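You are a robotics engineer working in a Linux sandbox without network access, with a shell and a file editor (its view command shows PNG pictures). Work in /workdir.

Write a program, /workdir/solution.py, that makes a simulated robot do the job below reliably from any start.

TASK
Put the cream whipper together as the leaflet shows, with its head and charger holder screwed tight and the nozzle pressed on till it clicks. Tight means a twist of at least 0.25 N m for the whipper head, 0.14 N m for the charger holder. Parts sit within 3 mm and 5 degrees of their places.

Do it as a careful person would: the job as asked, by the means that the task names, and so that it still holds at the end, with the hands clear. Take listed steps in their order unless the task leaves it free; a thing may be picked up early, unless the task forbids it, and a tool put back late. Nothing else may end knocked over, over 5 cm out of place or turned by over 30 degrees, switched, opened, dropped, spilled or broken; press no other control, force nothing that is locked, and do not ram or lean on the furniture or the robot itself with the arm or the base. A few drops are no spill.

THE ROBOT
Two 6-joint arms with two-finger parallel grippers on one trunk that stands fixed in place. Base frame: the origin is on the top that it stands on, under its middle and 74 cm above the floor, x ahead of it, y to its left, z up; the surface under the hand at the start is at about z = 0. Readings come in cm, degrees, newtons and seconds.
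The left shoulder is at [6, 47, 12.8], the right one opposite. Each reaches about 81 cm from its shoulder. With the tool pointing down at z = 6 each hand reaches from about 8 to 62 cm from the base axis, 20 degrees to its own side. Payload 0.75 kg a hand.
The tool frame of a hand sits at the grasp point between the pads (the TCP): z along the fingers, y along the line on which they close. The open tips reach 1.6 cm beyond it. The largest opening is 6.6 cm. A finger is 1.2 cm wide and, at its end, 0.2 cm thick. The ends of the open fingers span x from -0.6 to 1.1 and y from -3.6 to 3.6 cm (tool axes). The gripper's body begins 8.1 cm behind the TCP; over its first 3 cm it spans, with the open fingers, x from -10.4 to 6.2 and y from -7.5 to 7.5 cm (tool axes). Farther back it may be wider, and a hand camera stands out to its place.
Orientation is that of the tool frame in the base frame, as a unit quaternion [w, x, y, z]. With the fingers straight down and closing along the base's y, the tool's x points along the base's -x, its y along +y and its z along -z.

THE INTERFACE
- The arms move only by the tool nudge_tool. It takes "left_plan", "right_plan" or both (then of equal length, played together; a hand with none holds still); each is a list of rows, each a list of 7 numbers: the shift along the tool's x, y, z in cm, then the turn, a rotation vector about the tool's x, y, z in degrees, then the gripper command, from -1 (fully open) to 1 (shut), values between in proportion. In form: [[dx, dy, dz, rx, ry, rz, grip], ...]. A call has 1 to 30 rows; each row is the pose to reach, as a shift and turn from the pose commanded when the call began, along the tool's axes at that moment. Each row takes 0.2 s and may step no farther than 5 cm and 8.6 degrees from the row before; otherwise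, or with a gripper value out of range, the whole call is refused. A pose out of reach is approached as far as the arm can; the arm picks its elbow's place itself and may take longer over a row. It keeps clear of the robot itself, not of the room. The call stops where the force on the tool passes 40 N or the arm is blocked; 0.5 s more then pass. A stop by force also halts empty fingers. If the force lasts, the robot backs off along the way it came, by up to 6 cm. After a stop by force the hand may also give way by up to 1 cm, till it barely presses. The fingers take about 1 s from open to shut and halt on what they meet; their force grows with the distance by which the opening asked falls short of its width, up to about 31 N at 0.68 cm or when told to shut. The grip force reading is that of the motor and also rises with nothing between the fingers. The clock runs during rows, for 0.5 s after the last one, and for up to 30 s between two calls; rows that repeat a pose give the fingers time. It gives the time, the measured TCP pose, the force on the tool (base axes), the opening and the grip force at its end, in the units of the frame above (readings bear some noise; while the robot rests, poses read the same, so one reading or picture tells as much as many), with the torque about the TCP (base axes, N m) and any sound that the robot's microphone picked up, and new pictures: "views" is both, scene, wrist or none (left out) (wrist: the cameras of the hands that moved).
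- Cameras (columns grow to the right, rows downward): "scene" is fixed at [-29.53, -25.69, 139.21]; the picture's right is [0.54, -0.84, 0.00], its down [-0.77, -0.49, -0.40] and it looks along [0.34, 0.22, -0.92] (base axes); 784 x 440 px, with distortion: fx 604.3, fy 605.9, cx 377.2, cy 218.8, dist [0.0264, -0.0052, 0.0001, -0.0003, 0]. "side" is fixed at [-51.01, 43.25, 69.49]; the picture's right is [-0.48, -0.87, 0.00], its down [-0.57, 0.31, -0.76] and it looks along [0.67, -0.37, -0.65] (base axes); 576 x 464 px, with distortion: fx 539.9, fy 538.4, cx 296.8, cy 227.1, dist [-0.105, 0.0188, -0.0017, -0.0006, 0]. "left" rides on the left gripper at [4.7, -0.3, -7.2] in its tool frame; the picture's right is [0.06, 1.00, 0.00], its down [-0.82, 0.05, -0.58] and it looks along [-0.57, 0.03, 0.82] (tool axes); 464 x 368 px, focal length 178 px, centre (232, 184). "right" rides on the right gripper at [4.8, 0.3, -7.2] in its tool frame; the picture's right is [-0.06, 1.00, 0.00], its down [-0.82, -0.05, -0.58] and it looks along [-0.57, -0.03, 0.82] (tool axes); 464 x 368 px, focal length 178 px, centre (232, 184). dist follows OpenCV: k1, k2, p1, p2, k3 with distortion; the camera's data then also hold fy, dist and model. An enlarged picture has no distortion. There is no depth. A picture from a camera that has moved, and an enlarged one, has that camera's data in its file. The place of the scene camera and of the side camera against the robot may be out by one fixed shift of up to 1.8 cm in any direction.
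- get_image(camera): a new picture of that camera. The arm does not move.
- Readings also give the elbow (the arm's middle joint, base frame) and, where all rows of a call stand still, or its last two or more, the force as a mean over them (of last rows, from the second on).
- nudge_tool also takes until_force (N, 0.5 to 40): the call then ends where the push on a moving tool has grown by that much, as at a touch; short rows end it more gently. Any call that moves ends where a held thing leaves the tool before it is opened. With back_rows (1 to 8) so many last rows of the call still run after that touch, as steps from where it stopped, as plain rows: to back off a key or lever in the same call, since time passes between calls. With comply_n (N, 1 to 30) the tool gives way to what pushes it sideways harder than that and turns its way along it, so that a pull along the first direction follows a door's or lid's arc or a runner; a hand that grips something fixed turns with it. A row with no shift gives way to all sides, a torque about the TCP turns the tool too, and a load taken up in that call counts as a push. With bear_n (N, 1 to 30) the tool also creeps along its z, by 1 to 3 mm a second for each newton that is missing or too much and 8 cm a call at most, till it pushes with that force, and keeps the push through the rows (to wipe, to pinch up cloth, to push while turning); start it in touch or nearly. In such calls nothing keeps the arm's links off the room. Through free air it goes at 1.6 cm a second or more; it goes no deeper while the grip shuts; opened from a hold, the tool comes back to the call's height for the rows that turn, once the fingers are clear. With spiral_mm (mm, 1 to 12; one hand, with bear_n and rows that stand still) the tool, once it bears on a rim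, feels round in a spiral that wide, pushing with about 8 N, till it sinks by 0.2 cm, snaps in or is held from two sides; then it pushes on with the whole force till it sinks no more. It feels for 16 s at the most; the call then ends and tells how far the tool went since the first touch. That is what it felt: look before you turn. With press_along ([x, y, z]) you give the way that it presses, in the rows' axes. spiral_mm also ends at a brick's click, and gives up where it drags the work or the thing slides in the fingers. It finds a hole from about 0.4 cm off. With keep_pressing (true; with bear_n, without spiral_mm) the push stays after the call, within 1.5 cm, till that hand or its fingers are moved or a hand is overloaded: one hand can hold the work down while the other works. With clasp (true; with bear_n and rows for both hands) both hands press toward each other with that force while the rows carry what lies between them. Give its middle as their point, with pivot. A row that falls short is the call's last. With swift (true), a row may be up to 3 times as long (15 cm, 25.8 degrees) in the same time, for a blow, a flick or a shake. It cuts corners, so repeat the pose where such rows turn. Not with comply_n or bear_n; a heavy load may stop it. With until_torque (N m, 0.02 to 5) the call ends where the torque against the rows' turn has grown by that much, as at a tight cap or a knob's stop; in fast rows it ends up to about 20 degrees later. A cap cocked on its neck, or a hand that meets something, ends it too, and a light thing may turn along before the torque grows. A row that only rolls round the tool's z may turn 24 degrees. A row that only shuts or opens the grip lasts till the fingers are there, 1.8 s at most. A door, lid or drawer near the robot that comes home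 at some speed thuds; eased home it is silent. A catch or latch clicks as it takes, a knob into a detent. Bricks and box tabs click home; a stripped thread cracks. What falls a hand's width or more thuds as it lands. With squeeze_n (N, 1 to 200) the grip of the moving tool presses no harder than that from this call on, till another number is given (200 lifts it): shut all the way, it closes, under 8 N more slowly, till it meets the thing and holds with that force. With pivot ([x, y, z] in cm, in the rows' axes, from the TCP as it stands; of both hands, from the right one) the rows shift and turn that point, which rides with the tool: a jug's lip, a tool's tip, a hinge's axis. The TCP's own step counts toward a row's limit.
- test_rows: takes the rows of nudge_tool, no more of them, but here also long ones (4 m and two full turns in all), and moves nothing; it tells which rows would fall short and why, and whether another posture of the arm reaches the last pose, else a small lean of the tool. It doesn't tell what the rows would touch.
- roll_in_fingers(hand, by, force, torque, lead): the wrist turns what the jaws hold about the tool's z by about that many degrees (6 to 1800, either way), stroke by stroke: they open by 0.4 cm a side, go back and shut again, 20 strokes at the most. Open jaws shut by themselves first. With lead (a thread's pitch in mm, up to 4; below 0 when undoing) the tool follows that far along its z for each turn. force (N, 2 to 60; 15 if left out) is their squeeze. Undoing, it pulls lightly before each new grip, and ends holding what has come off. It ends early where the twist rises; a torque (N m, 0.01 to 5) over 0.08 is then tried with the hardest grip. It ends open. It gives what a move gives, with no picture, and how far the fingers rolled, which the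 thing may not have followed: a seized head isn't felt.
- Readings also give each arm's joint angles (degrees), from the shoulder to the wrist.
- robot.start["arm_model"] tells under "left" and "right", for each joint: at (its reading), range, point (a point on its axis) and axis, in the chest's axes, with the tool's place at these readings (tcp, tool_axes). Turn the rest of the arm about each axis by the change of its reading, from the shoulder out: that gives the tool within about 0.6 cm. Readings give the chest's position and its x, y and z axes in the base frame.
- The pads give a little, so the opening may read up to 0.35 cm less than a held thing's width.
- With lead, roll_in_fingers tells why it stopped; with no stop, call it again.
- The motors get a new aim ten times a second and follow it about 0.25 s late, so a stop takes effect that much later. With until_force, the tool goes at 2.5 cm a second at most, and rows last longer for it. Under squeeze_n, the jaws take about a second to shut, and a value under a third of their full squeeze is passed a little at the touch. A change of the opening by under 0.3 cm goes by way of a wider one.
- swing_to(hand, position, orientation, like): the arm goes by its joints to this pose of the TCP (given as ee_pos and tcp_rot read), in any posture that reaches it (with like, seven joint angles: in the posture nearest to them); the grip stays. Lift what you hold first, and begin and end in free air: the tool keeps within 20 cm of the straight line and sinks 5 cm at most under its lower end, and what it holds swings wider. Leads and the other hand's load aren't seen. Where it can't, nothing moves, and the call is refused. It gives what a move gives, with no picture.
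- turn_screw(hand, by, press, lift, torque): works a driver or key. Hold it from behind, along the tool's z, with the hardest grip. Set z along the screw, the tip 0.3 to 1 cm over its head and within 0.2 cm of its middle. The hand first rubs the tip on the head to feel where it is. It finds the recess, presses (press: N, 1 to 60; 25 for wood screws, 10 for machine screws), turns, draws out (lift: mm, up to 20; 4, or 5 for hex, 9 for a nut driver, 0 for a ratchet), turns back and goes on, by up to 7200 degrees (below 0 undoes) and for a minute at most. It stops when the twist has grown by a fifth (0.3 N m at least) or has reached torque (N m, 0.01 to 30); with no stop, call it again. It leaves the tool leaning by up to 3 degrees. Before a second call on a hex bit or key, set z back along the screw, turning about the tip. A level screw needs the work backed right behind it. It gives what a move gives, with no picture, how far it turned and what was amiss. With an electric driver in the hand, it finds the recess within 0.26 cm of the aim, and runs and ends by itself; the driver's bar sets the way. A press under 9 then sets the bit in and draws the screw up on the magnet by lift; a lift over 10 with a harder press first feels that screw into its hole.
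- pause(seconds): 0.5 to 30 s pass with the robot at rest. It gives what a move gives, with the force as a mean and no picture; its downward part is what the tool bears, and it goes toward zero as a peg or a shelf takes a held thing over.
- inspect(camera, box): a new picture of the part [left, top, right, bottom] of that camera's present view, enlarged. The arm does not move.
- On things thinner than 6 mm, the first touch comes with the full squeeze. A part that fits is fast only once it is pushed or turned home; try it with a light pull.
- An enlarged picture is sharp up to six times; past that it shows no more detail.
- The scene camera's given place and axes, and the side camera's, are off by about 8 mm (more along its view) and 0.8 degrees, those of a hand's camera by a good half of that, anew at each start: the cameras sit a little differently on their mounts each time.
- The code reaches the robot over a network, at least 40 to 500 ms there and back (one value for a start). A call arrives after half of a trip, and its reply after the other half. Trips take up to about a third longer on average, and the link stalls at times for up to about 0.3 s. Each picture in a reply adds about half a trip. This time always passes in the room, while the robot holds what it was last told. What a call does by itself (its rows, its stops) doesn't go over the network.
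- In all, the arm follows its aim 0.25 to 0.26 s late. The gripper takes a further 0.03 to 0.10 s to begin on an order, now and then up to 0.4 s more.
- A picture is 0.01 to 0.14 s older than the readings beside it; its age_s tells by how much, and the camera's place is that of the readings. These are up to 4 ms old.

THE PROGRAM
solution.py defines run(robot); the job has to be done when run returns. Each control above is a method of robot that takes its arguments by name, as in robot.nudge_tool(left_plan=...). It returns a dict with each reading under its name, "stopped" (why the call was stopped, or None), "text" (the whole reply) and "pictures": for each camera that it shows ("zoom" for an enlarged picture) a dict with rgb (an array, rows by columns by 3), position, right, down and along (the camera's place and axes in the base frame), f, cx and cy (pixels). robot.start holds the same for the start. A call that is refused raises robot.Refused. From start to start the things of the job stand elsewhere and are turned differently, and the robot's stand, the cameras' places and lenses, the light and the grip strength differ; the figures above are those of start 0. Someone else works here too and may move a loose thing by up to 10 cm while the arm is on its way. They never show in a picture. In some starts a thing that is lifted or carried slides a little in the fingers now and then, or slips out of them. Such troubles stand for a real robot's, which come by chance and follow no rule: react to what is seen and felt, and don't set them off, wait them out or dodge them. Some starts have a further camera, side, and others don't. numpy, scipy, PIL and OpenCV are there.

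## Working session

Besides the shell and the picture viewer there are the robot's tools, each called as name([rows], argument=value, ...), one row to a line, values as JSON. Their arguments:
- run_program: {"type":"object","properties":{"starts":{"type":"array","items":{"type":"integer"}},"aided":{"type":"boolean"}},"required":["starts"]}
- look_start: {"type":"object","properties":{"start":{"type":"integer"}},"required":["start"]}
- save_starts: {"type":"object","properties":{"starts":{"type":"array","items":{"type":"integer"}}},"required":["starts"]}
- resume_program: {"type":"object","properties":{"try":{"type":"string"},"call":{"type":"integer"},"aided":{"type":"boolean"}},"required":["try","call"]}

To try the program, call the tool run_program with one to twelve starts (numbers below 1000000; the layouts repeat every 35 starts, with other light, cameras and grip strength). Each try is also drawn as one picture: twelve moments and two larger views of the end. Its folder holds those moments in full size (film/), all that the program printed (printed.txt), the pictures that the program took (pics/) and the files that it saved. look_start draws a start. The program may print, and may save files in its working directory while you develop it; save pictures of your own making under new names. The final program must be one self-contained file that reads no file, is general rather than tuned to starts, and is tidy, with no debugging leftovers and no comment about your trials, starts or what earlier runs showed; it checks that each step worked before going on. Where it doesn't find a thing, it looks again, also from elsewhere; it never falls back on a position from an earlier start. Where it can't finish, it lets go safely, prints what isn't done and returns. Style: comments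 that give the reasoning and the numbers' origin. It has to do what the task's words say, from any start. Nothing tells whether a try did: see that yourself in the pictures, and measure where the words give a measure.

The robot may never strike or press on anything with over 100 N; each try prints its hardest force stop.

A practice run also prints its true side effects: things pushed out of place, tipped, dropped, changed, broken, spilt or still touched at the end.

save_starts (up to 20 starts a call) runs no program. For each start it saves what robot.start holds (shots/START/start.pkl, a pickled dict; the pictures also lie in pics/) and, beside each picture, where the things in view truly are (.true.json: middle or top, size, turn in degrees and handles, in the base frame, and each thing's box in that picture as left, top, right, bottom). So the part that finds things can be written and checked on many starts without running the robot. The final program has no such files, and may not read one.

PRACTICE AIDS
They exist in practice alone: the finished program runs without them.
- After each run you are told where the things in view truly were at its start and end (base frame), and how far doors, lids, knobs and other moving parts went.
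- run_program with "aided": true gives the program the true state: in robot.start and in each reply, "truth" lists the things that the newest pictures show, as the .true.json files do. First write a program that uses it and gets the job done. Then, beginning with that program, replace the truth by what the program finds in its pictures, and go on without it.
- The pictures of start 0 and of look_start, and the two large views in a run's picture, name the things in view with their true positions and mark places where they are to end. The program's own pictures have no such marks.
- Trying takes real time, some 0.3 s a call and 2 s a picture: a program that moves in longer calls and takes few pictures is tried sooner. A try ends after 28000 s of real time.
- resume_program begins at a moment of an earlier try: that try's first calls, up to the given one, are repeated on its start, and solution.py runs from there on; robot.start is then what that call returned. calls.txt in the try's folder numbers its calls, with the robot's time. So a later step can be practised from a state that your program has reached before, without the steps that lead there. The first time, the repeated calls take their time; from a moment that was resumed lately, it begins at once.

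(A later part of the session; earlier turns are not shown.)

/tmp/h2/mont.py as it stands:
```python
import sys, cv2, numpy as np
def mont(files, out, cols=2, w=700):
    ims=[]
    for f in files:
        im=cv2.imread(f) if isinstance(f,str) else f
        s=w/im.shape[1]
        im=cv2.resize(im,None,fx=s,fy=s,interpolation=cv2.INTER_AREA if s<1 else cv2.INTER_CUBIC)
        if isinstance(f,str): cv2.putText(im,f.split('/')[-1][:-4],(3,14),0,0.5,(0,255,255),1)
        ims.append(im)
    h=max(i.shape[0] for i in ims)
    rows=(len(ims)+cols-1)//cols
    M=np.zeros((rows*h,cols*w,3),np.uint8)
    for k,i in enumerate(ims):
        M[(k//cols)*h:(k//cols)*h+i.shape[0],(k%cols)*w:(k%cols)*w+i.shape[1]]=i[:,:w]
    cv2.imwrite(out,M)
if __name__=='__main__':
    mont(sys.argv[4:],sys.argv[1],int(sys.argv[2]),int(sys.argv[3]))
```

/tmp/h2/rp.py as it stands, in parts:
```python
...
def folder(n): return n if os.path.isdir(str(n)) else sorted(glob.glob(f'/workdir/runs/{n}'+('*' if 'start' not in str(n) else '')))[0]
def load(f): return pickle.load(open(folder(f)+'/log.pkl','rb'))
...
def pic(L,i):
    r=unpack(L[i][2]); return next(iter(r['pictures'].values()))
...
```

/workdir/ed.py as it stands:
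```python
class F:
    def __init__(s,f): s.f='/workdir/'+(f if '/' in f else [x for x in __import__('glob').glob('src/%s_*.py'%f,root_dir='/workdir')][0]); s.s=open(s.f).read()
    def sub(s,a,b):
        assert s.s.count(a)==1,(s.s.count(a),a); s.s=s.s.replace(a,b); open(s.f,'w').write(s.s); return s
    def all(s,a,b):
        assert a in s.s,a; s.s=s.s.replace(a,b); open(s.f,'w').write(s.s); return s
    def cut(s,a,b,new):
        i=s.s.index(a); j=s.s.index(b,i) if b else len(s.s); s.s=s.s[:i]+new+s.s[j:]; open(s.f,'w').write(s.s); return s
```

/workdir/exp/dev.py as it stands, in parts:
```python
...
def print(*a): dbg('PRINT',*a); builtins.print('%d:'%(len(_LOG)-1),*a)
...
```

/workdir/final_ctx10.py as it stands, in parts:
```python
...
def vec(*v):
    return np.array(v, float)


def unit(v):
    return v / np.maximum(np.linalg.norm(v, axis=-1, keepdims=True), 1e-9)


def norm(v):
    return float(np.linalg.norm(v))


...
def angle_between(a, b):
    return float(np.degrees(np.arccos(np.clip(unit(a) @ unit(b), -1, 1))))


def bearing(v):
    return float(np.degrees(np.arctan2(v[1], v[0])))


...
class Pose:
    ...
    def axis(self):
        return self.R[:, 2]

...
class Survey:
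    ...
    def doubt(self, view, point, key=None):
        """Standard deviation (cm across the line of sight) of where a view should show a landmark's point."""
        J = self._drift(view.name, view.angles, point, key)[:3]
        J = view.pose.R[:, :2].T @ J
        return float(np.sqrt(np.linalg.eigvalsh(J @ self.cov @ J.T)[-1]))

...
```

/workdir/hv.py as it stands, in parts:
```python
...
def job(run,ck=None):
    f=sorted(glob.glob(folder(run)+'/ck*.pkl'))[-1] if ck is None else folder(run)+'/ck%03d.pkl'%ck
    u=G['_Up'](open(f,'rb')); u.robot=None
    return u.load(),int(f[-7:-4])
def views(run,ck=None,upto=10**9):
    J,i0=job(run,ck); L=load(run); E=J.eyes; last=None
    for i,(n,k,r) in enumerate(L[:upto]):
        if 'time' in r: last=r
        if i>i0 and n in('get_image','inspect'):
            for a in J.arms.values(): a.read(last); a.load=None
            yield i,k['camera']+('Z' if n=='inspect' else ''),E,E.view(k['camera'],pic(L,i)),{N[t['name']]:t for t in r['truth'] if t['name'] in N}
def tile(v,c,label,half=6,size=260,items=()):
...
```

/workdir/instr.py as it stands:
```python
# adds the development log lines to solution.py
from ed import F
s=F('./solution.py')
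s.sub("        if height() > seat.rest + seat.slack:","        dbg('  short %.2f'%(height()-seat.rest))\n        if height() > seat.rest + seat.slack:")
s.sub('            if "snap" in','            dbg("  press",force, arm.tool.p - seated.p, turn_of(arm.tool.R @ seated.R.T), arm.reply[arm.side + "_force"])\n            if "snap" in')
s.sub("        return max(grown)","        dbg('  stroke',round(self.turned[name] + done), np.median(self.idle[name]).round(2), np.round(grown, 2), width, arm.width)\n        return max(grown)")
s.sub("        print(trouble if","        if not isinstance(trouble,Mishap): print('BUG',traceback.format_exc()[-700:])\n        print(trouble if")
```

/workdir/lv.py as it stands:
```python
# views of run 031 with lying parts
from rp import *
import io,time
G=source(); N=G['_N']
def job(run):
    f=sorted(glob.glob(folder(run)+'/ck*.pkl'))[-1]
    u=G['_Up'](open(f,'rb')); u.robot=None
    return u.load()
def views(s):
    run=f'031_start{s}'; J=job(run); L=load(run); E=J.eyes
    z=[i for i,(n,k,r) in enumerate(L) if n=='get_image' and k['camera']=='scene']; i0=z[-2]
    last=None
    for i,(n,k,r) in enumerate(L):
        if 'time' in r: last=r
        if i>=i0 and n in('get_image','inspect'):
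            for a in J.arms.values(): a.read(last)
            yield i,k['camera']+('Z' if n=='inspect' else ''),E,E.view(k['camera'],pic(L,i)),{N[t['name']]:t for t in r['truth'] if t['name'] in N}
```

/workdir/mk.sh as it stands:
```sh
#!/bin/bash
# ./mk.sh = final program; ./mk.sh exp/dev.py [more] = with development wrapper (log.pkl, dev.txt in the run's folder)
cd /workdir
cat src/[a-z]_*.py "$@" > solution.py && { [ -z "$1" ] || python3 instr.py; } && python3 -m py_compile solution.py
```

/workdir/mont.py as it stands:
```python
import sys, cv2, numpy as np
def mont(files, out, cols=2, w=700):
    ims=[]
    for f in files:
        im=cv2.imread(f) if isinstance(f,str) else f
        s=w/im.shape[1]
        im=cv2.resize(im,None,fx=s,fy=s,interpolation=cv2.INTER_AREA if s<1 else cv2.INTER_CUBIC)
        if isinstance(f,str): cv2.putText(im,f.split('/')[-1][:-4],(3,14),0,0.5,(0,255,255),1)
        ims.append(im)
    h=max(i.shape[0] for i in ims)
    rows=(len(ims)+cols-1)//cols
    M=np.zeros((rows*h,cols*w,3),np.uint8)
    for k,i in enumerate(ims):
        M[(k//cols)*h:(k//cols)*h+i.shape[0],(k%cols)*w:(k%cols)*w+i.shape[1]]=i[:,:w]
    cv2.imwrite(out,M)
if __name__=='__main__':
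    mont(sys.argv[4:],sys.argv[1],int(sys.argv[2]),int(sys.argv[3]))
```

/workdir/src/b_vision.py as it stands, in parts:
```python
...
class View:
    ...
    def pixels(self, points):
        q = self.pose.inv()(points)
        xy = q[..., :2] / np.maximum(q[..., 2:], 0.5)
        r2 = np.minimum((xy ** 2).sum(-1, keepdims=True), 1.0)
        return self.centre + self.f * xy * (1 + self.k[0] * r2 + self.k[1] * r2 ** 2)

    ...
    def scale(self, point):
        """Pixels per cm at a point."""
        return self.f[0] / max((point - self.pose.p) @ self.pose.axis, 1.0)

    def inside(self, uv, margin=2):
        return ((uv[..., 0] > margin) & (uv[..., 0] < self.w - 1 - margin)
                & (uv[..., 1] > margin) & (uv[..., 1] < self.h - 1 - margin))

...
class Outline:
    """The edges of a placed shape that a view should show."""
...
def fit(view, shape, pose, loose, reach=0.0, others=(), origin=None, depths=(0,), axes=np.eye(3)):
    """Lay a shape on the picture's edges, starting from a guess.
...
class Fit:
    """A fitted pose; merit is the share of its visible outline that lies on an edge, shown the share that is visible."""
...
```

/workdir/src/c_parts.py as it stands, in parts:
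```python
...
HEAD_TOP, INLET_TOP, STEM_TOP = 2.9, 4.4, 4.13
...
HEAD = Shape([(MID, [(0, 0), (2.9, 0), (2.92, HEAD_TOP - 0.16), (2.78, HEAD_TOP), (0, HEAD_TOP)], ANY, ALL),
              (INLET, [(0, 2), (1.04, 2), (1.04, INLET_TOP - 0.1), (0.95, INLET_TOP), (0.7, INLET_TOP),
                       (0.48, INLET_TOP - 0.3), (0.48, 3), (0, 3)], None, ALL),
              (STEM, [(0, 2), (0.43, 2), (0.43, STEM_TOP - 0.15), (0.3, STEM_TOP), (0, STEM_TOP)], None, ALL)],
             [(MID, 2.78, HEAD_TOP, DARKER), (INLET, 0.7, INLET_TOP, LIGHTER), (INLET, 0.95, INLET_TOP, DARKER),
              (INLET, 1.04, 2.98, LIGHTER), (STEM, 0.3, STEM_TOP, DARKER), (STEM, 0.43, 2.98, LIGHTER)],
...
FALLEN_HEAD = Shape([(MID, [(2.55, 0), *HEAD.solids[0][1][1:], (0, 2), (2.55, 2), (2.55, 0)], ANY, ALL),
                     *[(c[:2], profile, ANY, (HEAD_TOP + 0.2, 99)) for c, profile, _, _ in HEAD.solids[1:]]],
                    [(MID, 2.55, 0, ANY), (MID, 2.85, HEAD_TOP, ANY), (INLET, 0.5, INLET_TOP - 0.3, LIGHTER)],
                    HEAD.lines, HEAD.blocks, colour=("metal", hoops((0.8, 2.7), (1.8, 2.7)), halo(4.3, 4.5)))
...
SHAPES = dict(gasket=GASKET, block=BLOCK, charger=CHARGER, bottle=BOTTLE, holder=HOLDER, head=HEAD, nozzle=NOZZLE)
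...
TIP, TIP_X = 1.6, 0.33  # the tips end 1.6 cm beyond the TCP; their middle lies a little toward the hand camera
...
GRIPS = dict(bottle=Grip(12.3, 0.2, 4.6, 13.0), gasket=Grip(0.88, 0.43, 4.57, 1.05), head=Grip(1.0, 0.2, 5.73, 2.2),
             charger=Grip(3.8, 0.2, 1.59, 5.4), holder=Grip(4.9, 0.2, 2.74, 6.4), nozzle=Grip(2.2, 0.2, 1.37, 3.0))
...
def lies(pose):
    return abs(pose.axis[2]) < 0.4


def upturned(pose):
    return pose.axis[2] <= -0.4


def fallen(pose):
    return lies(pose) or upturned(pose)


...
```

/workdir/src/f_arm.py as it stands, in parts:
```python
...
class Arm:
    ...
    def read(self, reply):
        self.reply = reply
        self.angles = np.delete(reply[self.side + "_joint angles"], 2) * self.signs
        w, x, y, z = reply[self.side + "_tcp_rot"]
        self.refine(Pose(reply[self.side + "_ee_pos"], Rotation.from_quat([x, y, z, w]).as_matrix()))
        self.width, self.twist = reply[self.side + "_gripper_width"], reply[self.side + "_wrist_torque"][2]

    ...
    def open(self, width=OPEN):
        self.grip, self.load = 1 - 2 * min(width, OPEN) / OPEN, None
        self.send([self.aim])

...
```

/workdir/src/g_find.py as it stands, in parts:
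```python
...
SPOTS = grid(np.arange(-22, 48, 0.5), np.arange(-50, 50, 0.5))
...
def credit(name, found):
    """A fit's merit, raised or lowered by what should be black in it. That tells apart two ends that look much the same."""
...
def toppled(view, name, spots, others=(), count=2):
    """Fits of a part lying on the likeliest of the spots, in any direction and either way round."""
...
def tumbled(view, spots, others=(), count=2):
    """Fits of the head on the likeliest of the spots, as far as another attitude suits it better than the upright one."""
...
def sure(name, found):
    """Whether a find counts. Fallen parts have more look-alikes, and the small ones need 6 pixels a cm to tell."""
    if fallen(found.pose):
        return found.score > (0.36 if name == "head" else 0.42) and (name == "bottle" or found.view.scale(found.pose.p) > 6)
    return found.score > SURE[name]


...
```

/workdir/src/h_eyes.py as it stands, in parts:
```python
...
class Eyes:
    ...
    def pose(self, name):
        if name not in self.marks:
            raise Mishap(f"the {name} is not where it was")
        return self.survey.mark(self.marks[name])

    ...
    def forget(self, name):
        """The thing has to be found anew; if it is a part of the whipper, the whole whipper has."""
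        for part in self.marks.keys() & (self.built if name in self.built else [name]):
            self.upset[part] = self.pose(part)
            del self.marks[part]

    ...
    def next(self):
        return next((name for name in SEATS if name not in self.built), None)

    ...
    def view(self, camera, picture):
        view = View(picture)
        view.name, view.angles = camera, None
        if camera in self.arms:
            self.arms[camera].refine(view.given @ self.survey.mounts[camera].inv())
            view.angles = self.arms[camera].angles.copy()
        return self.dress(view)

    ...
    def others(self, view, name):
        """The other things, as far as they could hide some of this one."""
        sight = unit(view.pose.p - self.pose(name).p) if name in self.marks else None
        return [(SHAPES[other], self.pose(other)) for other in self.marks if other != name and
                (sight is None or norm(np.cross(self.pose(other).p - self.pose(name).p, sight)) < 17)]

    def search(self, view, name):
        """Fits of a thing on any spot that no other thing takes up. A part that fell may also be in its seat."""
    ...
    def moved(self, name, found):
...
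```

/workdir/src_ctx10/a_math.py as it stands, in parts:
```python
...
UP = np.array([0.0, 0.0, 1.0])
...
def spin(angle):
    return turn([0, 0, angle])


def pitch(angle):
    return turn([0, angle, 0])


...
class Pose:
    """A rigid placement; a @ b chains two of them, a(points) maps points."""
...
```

View /workdir/v/m.png

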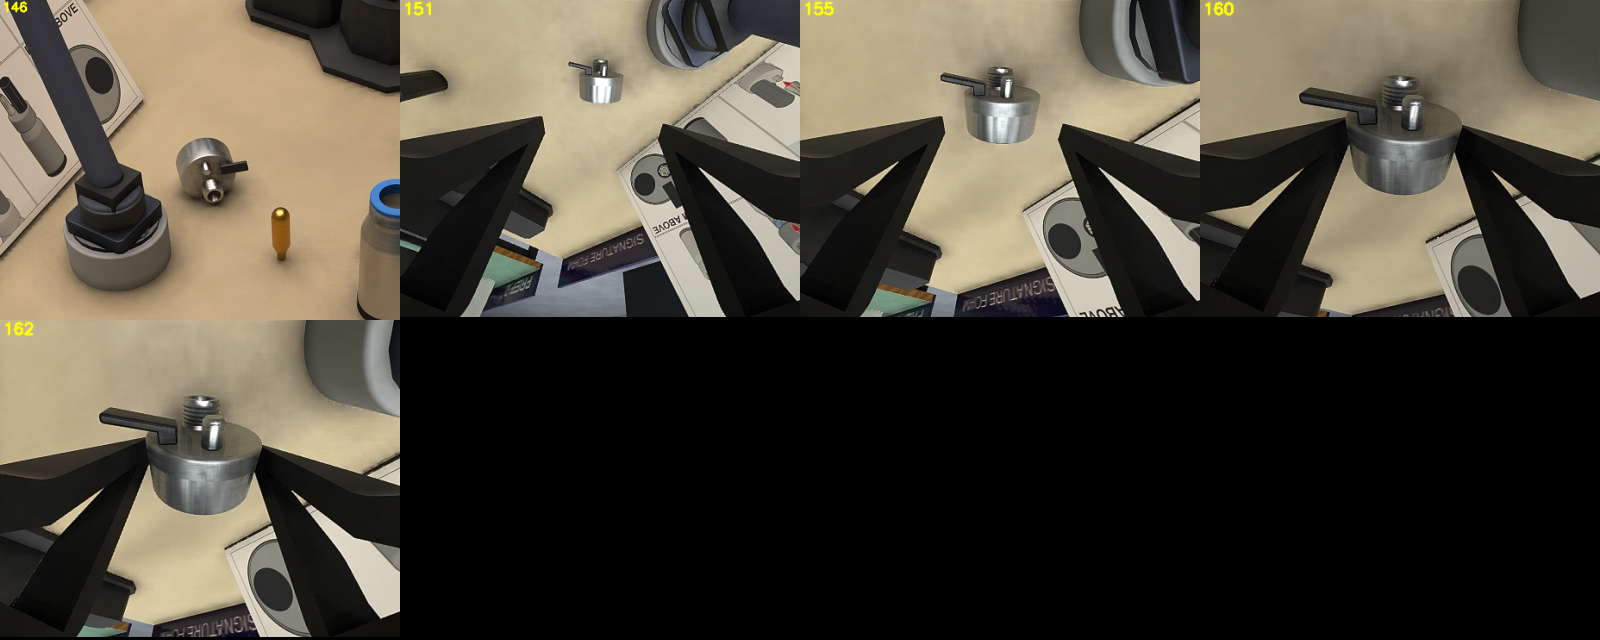

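```bash
cd /workdir; ls runs/041_start74/ck*; cat > t73.py <<'E'
from hv import *
run='041_start74'; L=load(run); J,_=job(run,226); E=J.eyes; P=E.pose('head'); print(P.p,P.axis,P(HEAD.middle),'doubt')
ims=[]
for i in (146,151,155):
    last=next(L[j][2] for j in range(i,0,-1) if 'time' in L[j][2])
    for a in J.arms.values(): a.read(last)
    v=E.view(L[i][1]['camera'],pic(L,i)); o=E.others(v,'head'); d=E.survey.doubt(v,P(HEAD.middle),E.marks['head']); F=[]
    for s in (-2,-1,0,1):
        f=fit(v,FALLEN_HEAD,P.moved(s*unit(P.axis*(1,1,0))),[d+.1]*3+[.5,.5,4],3*d*v.scale(P.p)+2,o); F.append(f)
        print(i,'doubt %.2f'%d,s,'%.2f %.2f'%(f.merit,credit('head',f)),f.pose(HEAD.middle))
    t=time.time(); T=E.search(v,'head'); print('  search',[('%.2f/%.2f'%(f.merit,f.match),f.pose(HEAD.middle).round(1),f.pose.axis.round(1)) for f in T[:2]],time.time()-t)
    ims+=[tile(v,P(HEAD.middle),str(i),6,300,[f]) for f in (F[0],F[2],T[0])]
mont(ims,'v/m.png',3,300)
E
python3 t73.py
```

```text
runs/041_start74/ck080.pkl
runs/041_start74/ck083.pkl
runs/041_start74/ck103.pkl
runs/041_start74/ck112.pkl
runs/041_start74/ck143.pkl
runs/041_start74/ck186.pkl
runs/041_start74/ck215.pkl
runs/041_start74/ck226.pkl
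[ 2.68 11.5   3.03] [-0.71  0.71 -0.06] [ 1.12 13.06  2.89] doubt
146 doubt 0.07 -2 0.12 0.12 [ 2.53 11.73  2.9 ]
146 doubt 0.07 -1 0.46 0.48 [ 1.45 12.66  3.26]
146 doubt 0.07 0 0.49 0.51 [ 1.07 13.12  2.8 ]
146 doubt 0.07 1 0.51 0.52 [ 0.74 13.55  2.37]
  search [('0.49/1.00', array([ 1.1, 13.1,  2.8]), array([-0.7,  0.7, -0.1])), ('0.14/0.50', array([ 0. , 14.4,  2.1]), array([-0.,  0.,  1.]))] 18.217786073684692
151 doubt 0.09 -2 0.08 -0.03 [ 2.52 11.87  2.89]
151 doubt 0.09 -1 0.16 0.05 [ 1.79 12.56  2.89]
151 doubt 0.09 0 0.48 0.36 [ 1.16 13.17  2.85]
151 doubt 0.09 1 0.18 0.12 [ 0.51 13.82  2.8 ]
  search [('0.49/0.97', array([ 2.2, 12.1,  2.9]), array([ 0.7, -0.7,  0. ])), ('0.31/0.57', array([-8.9, 41.8,  2.2]), array([ 0. ,  0.1, -1. ]))] 13.073073625564575
155 doubt 0.09 -2 0.11 0.09 [ 2.58 11.76  2.91]
155 doubt 0.09 -1 0.16 0.14 [ 1.92 12.42  2.95]
155 doubt 0.09 0 0.48 0.46 [ 1.16 13.19  2.94]
155 doubt 0.09 1 0.12 0.10 [ 0.4  13.89  2.82]
  search [('0.49/0.96', array([ 2.2, 12.1,  3. ]), array([ 0.7, -0.7,  0. ])), ('0.37/0.64', array([-9.2, 41.6,  2.2]), array([-0.1, -0. , -1. ]))] 12.825458765029907
```

View /workdir/v/m.png

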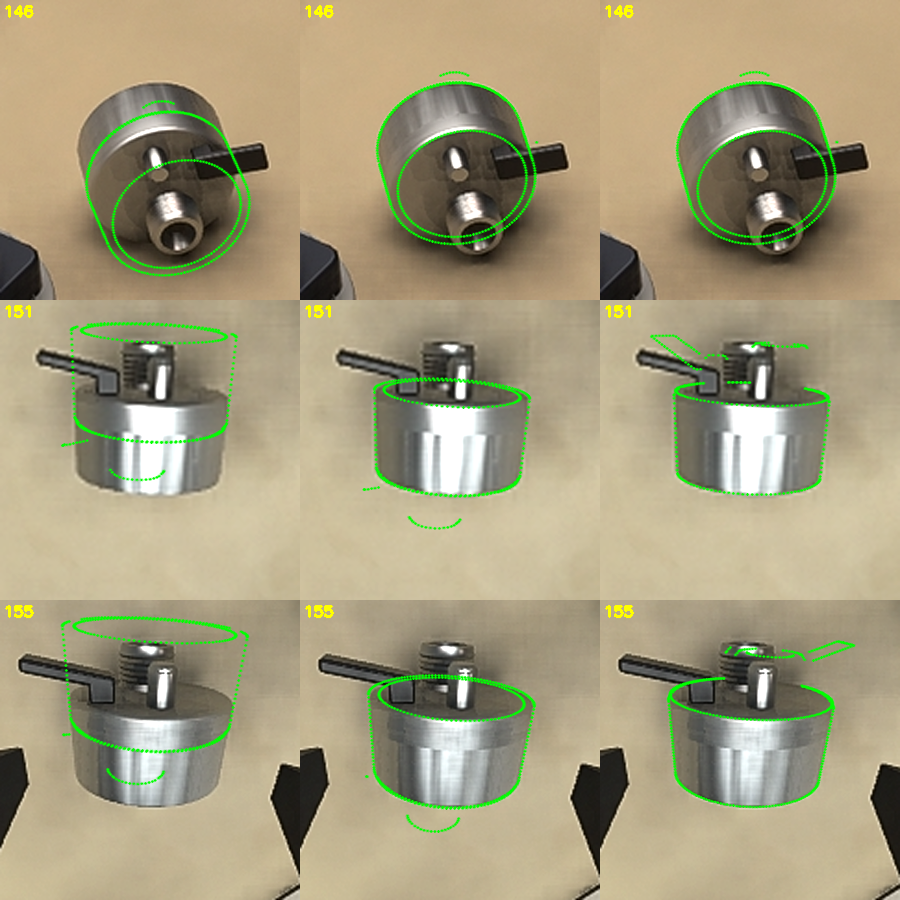

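```bash
cd /workdir; python3 - <<'E'
from ed import F
g=F('g')
g.sub('''        fits.append(max(ways, key=lambda found: credit("head", found)))
        fits[-1].match = match[i]
''','''        best = max(ways, key=lambda found: credit("head", found))
        if lies(best.pose):  # on its side it may also rest with the lever in the air, rolled any way
            rolled = [best.pose @ end @ Pose(R=spin(roll)) for end in (Pose(), Pose(HEAD_TOP * UP, pitch(180))) for roll in range(0, 360, 8)]
            pose = max(rolled, key=lambda pose: credit("head", Fit(view, shape, pose, Outline(view, shape, pose, others))))
            best = fit(view, shape, pose, [0.3, 0.3, 0.1, 2, 2, 2], 0, others)
        best.match = match[i]
        fits.append(best)
''')
E
grep -n "class Pose" -A12 src/a_math.py; ./mk.sh; sed -i 's/for s in (-2,-1,0,1):/for s in (0,0,0):/; s/^        print(i,.doubt.*$/        pass/' t73.py; python3 t73.py; cat t68.py t70.py
```

```text
66:class Pose:
67-    """A rigid placement; a @ b chains two of them, a(points) maps points."""
68-
69-    def __init__(self, p=(0, 0, 0), R=np.eye(3)):
70-        self.p, self.R = np.array(p, float), np.array(R, float)
71-
72-    def __matmul__(self, other):
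73-        return Pose(self(other.p), self.R @ other.R)
74-
75-    def __call__(self, points):
76-        return np.asarray(points, float) @ self.R.T + self.p
77-
78-    def inv(self):
[ 2.68 11.5   3.03] [-0.71  0.71 -0.06] [ 1.12 13.06  2.89] doubt
  search [('0.58/1.00', array([ 2.2, 12.1,  2.8]), array([ 0.7, -0.7, -0. ])), ('0.14/0.50', array([ 0. , 14.4,  2.1]), array([-0.,  0.,  1.]))] 20.18504524230957
  search [('0.53/0.97', array([ 2.2, 12.1,  2.9]), array([ 0.7, -0.7,  0. ])), ('0.31/0.57', array([-8.9, 41.8,  2.2]), array([ 0. ,  0.1, -1. ]))] 15.379821300506592
  search [('0.50/0.96', array([ 2.2, 12.1,  2.9]), array([ 0.7, -0.7,  0. ])), ('0.37/0.64', array([-9.2, 41.6,  2.2]), array([-0.1, -0. , -1. ]))] 18.76557731628418
from hv import *
import vs
TH=Shape([(MID,[(2.55,0),*HEAD.solids[0][1][1:],(0,2),(2.55,2),(2.55,0)],ANY,ALL),*[(c[:2],p,ANY,(HEAD_TOP+.2,99)) for c,p,_,_ in HEAD.solids[1:]]],
         [(MID,2.55,0,ANY),(MID,2.85,HEAD_TOP,ANY),(INLET,.5,INLET_TOP-.3,LIGHTER)],HEAD.lines,HEAD.blocks,("metal",hoops((.8,2.7),(1.8,2.7)),halo(4.3,4.5)))
CORN=np.r_[hoops((2.9,0),(2.9,2.8),n=24),hoops((1,4.4))+(*INLET,0),[(*STEM,STEM_TOP)],LEVER[0](SQUARE*LEVER[1])]
ATT=((0,0),(90,47),(90,160),(116,36),(121,175),(147,-110),(173,-153))
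def rest(spot,R): 
    p=spot-R@TH.middle; return Pose((*p[:2],-(CORN@R[2]).min()),R)
def tumbled(view,spots,others=(),count=2):
    spots=in_sight(view,spots[colour_match(view,TH,spots)>.2],TH.middle); match=colour_match(view,TH,spots); fits=[]
    for i in peaks(spots,match,3,.5*match.max(initial=0),count):
        reach=1.1*view.scale(spots[i])
        def merit(pose):
            o=Outline(view,TH,pose,others,spacing=view.scale(spots[i])/3)
            return o.best_shift(reach,max(.8,reach/7))[1] if len(o)>8 else 0
        per=[]
        for t,g in ATT:
            ps=sorted([rest(spots[i],spin(b)@pitch(t)@spin(-g)) for b in range(0,360,15)],key=merit)[-2:]
            per.append(max([fit(view,TH,p,[1,1,.1,2,2,8],reach,others) for p in ps],key=lambda f:f.merit))
        f=max(per,key=lambda f:f.merit); f.match=match[i]; f.per=[x.merit for x in per]; fits.append(f)
    return fits
if __name__=='__main__':
  ims=[]
  for run,ck,up in (('036_start74',None,999),('036_start85',None,999),('036_start89',None,999),('035_start52',118,150),('036_start71',None,999)):
    for i,cam,E,v,T in views(run,ck,up):
        if 'head' in T:
            c=vec(*T['head']['centre'])
            if not v.inside(v.pixels(c),10) or (c-v.pose.p)@v.pose.axis<2: continue
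            t0=time.time(); sp=SPOTS[np.linalg.norm(SPOTS[:,:2]-c[:2],axis=1)<4]; fs=tumbled(v,sp,count=1)
            for f in fs:
                print(run[-2:],i,cam,'%.0f'%v.scale(c),'match %.2f merit %.2f shown %.2f'%(f.match,f.merit,f.shown),np.array(f.per),'tilt %.0f/%d'%(angle_between(f.pose.axis,UP),T['head']['tilt']),'b %.0f'%bearing(f.pose.axis),f.pose((0,.65,2.2))-c,'%.1fs'%(time.time()-t0))
                im=tile(v,c,'%s %d %.2f'%(run[-2:],i,f.merit),5,200,[f])
                if im is not None: ims.append(im)
            if not fs: print(run[-2:],i,cam,'%.0f'%v.scale(c),'none')
  mont(ims[:48],'v/m.png',8,200)
from hv import *
for s in (74,79,84,85,89)[int(sys.argv[1])::2]:
    for i,cam,E,v,T in views('036_start%d'%s):
        if 'bottle' in T:
            c=vec(*T['bottle']['centre'])
            if not v.inside(v.pixels(c),10) or (c-v.pose.p)@v.pose.axis<2: continue
            t0=time.time(); fs=toppled(v,'bottle',SPOTS); t1=time.time()-t0
            st=standing(v,'bottle',SPOTS,(),3)
            print(s,i,cam,'%.0f'%v.scale(c),*['[sc %.2f me %.2f b %.0f %s]'%(f.score,f.merit,bearing(f.pose.axis),(f.pose(BOTTLE.middle)-c)[:2].round(1)) for f in fs],'| st',*['%.2f/%.0f'%(f.score,norm(f.pose.p[:2]-c[:2])) for f in st],'%.1fs'%t1)
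```

View /workdir/v/m.png

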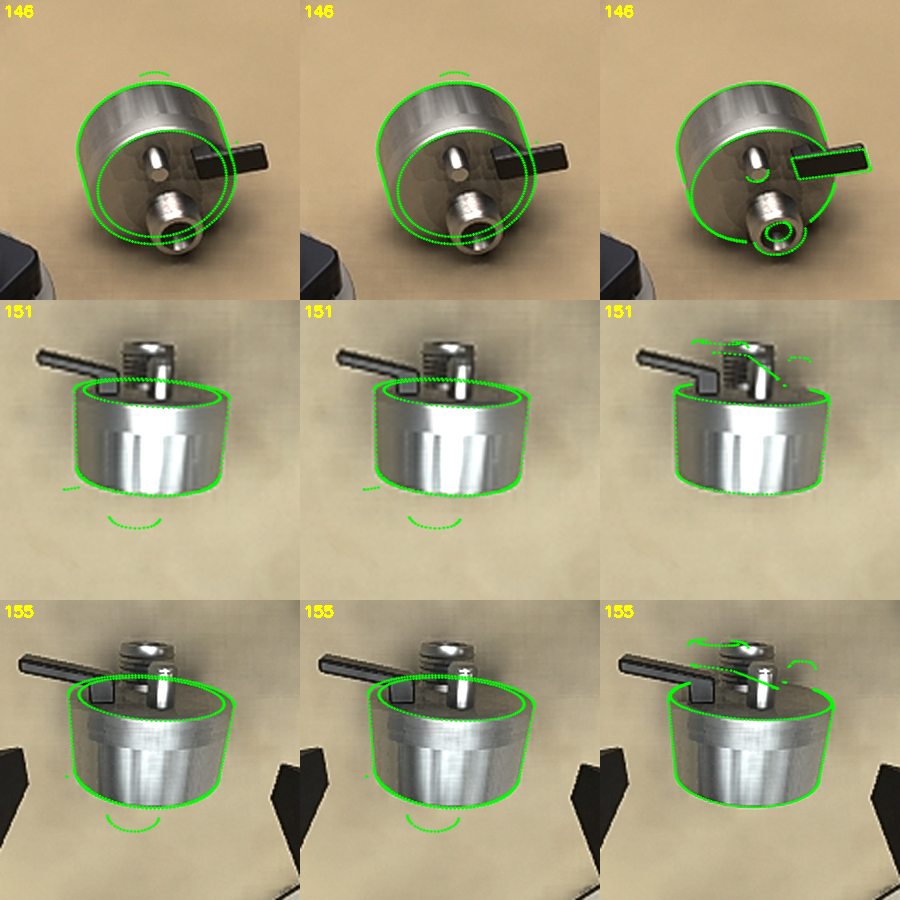

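```bash
cd /workdir; cat > t74.py <<'E'
# false positives: pretend that head / bottle is missing in ordinary views
from hv import *
import random
runs=['035_start41','035_start43','035_start45','035_start47','035_start53','033_start77','034_start37','036_start71'][int(sys.argv[1])::2]
t0=time.time()
for run in runs:
    cks=sorted(int(f[-7:-4]) for f in glob.glob(folder(run)+'/ck*.pkl')); 
    if len(cks)<2: continue
    J,_=job(run,cks[1]); E=J.eyes; L=load(run); last=L[0][2]; marks=dict(E.marks)
    for i,(n,k,r) in enumerate(L[:cks[1]+9]):
        if 'time' in r: last=r
        if n not in('get_image','inspect') or time.time()-t0>540: continue
        for a in J.arms.values(): a.read(last); a.load=None
        T={N[t['name']]:t for t in r['truth'] if t['name'] in N}
        v=E.view(k['camera'],pic(L,i)); out=[]
        for name in('head','bottle'):
            E.marks=dict(marks); E.upset={}; 
            if name not in E.marks: continue
            true=E.pose(name); E.forget(name); F=E.search(v,name)
            fl=[f for f in F if fallen(f.pose)][:1]; st=[f for f in F if not fallen(f.pose)][:1]
            out.append(name[0]+' '+' '.join('%s%.2f/%.2f d%.0f sc%.0f'%('F' if fallen(f.pose) else 's',f.score,f.merit,norm((f.pose(SHAPES[name].middle)-true.p)[:2]),v.scale(f.pose.p)) for f in st+fl)+(' FALSE!' if F and fallen(F[0].pose) and sure(name,F[0]) else ''))
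        print(run[-2:],i,k['camera'],' | '.join(out),flush=True)
E
(python3 t74.py 0 > v/a.txt 2>&1 & python3 t74.py 1 > v/b.txt 2>&1; wait); cat v/a.txt v/b.txt | wc -l; grep -h FALSE v/a.txt v/b.txt; cat v/a.txt v/b.txt | grep -E "F0\.[3-9]" | cut -c1-150; tail -n2 v/a.txt
```

```text
69
41 4 left h s0.03/0.06 d13 sc3 F0.36/0.43 d16 sc3 | b s0.23/0.50 d1 sc3 F0.18/0.30 d58 sc9
45 3 side h s0.12/0.21 d71 sc2 F0.49/0.57 d2 sc2 | b s0.16/0.45 d0 sc2
45 7 left h s0.06/0.12 d70 sc6 F0.30/0.44 d6 sc3 | b s0.15/0.36 d0 sc4 F0.03/0.13 d36 sc6
53 12 right h s0.23/0.39 d0 sc3 F0.48/0.52 d2 sc4 | b s0.50/0.64 d0 sc7 F0.18/0.31 d4 sc10
37 22 right h s0.03/0.06 d25 sc11 F0.34/0.54 d22 sc12 | b s0.00/0.01 d37 sc6 F0.06/0.15 d19 sc12
43 13 right h s0.04/0.06 d22 sc8 F0.33/0.51 d21 sc9 | b s0.56/0.70 d0 sc7 F0.21/0.29 d5 sc11
77 11 right h s0.31/0.44 d0 sc4 F0.43/0.48 d2 sc5 | b s0.29/0.47 d0 sc4 F0.10/0.26 d55 sc7
37 46 right h  | b F0.06/0.11 d3 sc20
37 50 right h s0.07/0.11 d40 sc5 F0.25/0.34 d61 sc6 | b s0.09/0.29 d58 sc6
```

```bash
cd /workdir; cat > t75.py <<'E'
from hv import *
ims=[]; t0=time.time()
for run,ck,up in ((('036_start74',None,999),('036_start71',None,999)),(('036_start89',None,999),('035_start52',118,150)))[int(sys.argv[1])]:
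    for i,cam,E,v,T in views(run,ck,up):
        if 'head' in T and time.time()-t0<500:
            c=vec(*T['head']['centre'])
            if not v.inside(v.pixels(c),10) or (c-v.pose.p)@v.pose.axis<2 or v.scale(c)<6: continue
            sp=SPOTS[np.linalg.norm(SPOTS[:,:2]-c[:2],axis=1)<4]
            for f in tumbled(v,sp,count=1): print(run[-2:],i,cam,'%.0f'%v.scale(c),'score %.2f'%f.score,'tilt %.0f/%d'%(angle_between(f.pose.axis,UP),T['head']['tilt']),'b %.0f'%bearing(f.pose.axis),'%.1f'%norm(f.pose((0,.65,2.2))-c),flush=True)
E
(python3 t75.py 0 > v/a2.txt 2>&1 & python3 t75.py 1 > v/b2.txt 2>&1; wait); cat v/a2.txt v/b2.txt; python3 - <<'E'
import rp,cv2
from mont import mont
mont([rp.pic(rp.load(r),i)['rgb'][...,::-1].copy() for r,i in (('034_start37',22),('035_start43',13))],'v/m.png',2,464)
E
```

```text
74 82 sceneZ 14 score 0.61 tilt 174/175 b -10 0.4
74 85 sideZ 14 score 0.56 tilt 174/175 b -12 2.0
74 91 left 7 score 0.79 tilt 172/175 b -8 0.3
74 93 left 9 score 0.55 tilt 176/175 b 145 1.5
89 90 sceneZ 14 score 0.35 tilt 88/90 b 27 0.9
89 91 sceneZ 14 score 0.34 tilt 88/90 b 27 0.9
89 93 sideZ 14 score 0.47 tilt 90/90 b 27 0.9
89 94 sideZ 15 score 0.21 tilt 89/90 b 13 0.9
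89 99 left 6 score 0.46 tilt 89/90 b 28 1.0
89 101 left 9 score 0.30 tilt 95/90 b 18 1.2
89 109 right 9 score 0.39 tilt 90/90 b 27 0.7
52 125 sideZ 13 score 0.44 tilt 91/90 b -146 0.2
52 127 sideZ 12 score 0.45 tilt 91/90 b -146 0.1
52 131 right 7 score 0.33 tilt 90/90 b -144 1.0
52 137 right 8 score 0.45 tilt 90/90 b 36 1.3
52 140 right 6 score 0.49 tilt 91/90 b -145 1.1
52 142 right 8 score 0.47 tilt 90/90 b -144 1.2
```

View /workdir/v/m.png

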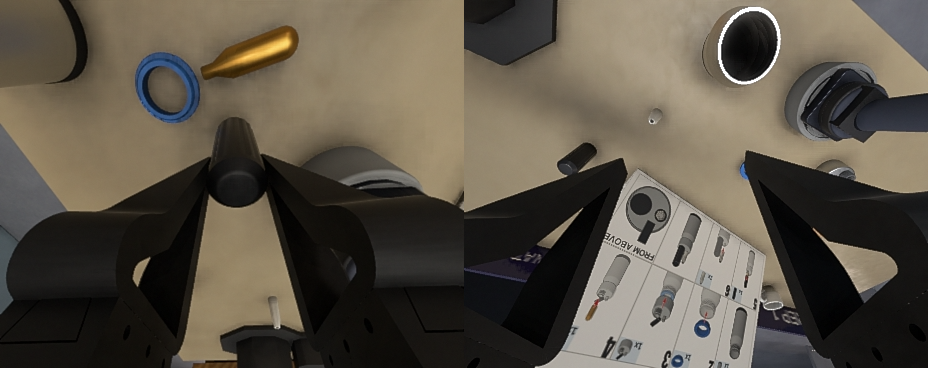

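```bash
cd /workdir; python3 - <<'E'
from ed import F
g=F('g')
g.sub('found.score > (0.36 if name == "head" else 0.42) and','found.score > 0.42 and')
g.sub('''Fallen parts have more look-alikes, and the small ones need 6 pixels a cm to tell."""''','''Look-alikes of fallen parts score up to 0.38, and the small ones need 6 pixels a cm."""''')
i=F('i')
i.sub('''    grip, raised = GRIPS[name], 0.5 * (name == "gasket" and upturned(pose))  # so that the tips clear the table
    return Pose(pose(grip.height * UP) + raised * UP, R) @ Pose((-TIP_X, 0, grip.depth - TIP))''',
'''    grip, raised = GRIPS[name], 0.5 * (name == "gasket" and upturned(pose))  # so that the tips clear the table
    depth = grip.depth + 0.4 * (name == "head" and lies(pose))  # well past its widest, or it could be squeezed out
    return Pose(pose(grip.height * UP) + raised * UP, R) @ Pose((-TIP_X, 0, depth - TIP))''')
E
./mk.sh; cat > t76.py <<'E'
# lying slim parts: current toppled() against that of src_ctx10
import lv
from lv import *
O={'__name__':'o'}
for p in sorted(glob.glob('/workdir/src_ctx10/[a-z]_*.py')): exec(compile(open(p).read(),p,'exec'),O)
t0=time.time(); n=[0,0,0,0,0]
for s in (36,38,44,50,54)[int(sys.argv[1])::2]:
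    for i,cam,E,v,T in views(s):
        for name in('charger','holder','nozzle'):
            if name in T and T[name]['tilt']>70 and time.time()-t0<520:
                c=G['vec'](*T[name]['centre'])
                if not v.inside(v.pixels(c),10) or (c-v.pose.p)@v.pose.axis<2: continue
                r=[]
                for S in (O,G):
                    F=sorted(S['toppled'](v,name,G['SPOTS']),key=lambda f:-f.score)[:1]
                    ok=bool(F) and S['sure'](name,F[0]); d=np.linalg.norm(F[0].pose(G['SHAPES'][name].middle)-c) if F else 99
                    r.append((ok,d,F[0].score if F else 0,G['bearing'](F[0].pose.axis) if F else 0))
                n[0]+=1
                for j in(0,1): n[1+2*j]+=r[j][0] and r[j][1]<2; n[2+2*j]+=r[j][0] and r[j][1]>=2
                if r[0][0]!=r[1][0] or r[0][0] and abs(G['wrap'](r[0][3]-r[1][3]))>8: print(s,i,cam,name,['%d d%.1f s%.2f b%.0f'%x for x in r])
print('cases, old right/wrong, new right/wrong',n)
E
(python3 t76.py 0 > v/a2.txt 2>&1 & python3 t76.py 1 > v/b2.txt 2>&1; wait); cat v/a2.txt v/b2.txt
```

```text
44 134 left holder ['0 d0.6 s0.34 b-153', '1 d0.7 s0.73 b-159']
cases, old right/wrong, new right/wrong [117, np.int64(24), np.int64(0), np.int64(25), np.int64(0)]
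38 161 left holder ['0 d1.1 s0.30 b151', '1 d0.2 s0.52 b-29']
50 126 sideZ charger ['0 d0.6 s0.29 b129', '1 d0.6 s0.53 b135']
cases, old right/wrong, new right/wrong [84, np.int64(17), np.int64(0), np.int64(19), np.int64(0)]
```

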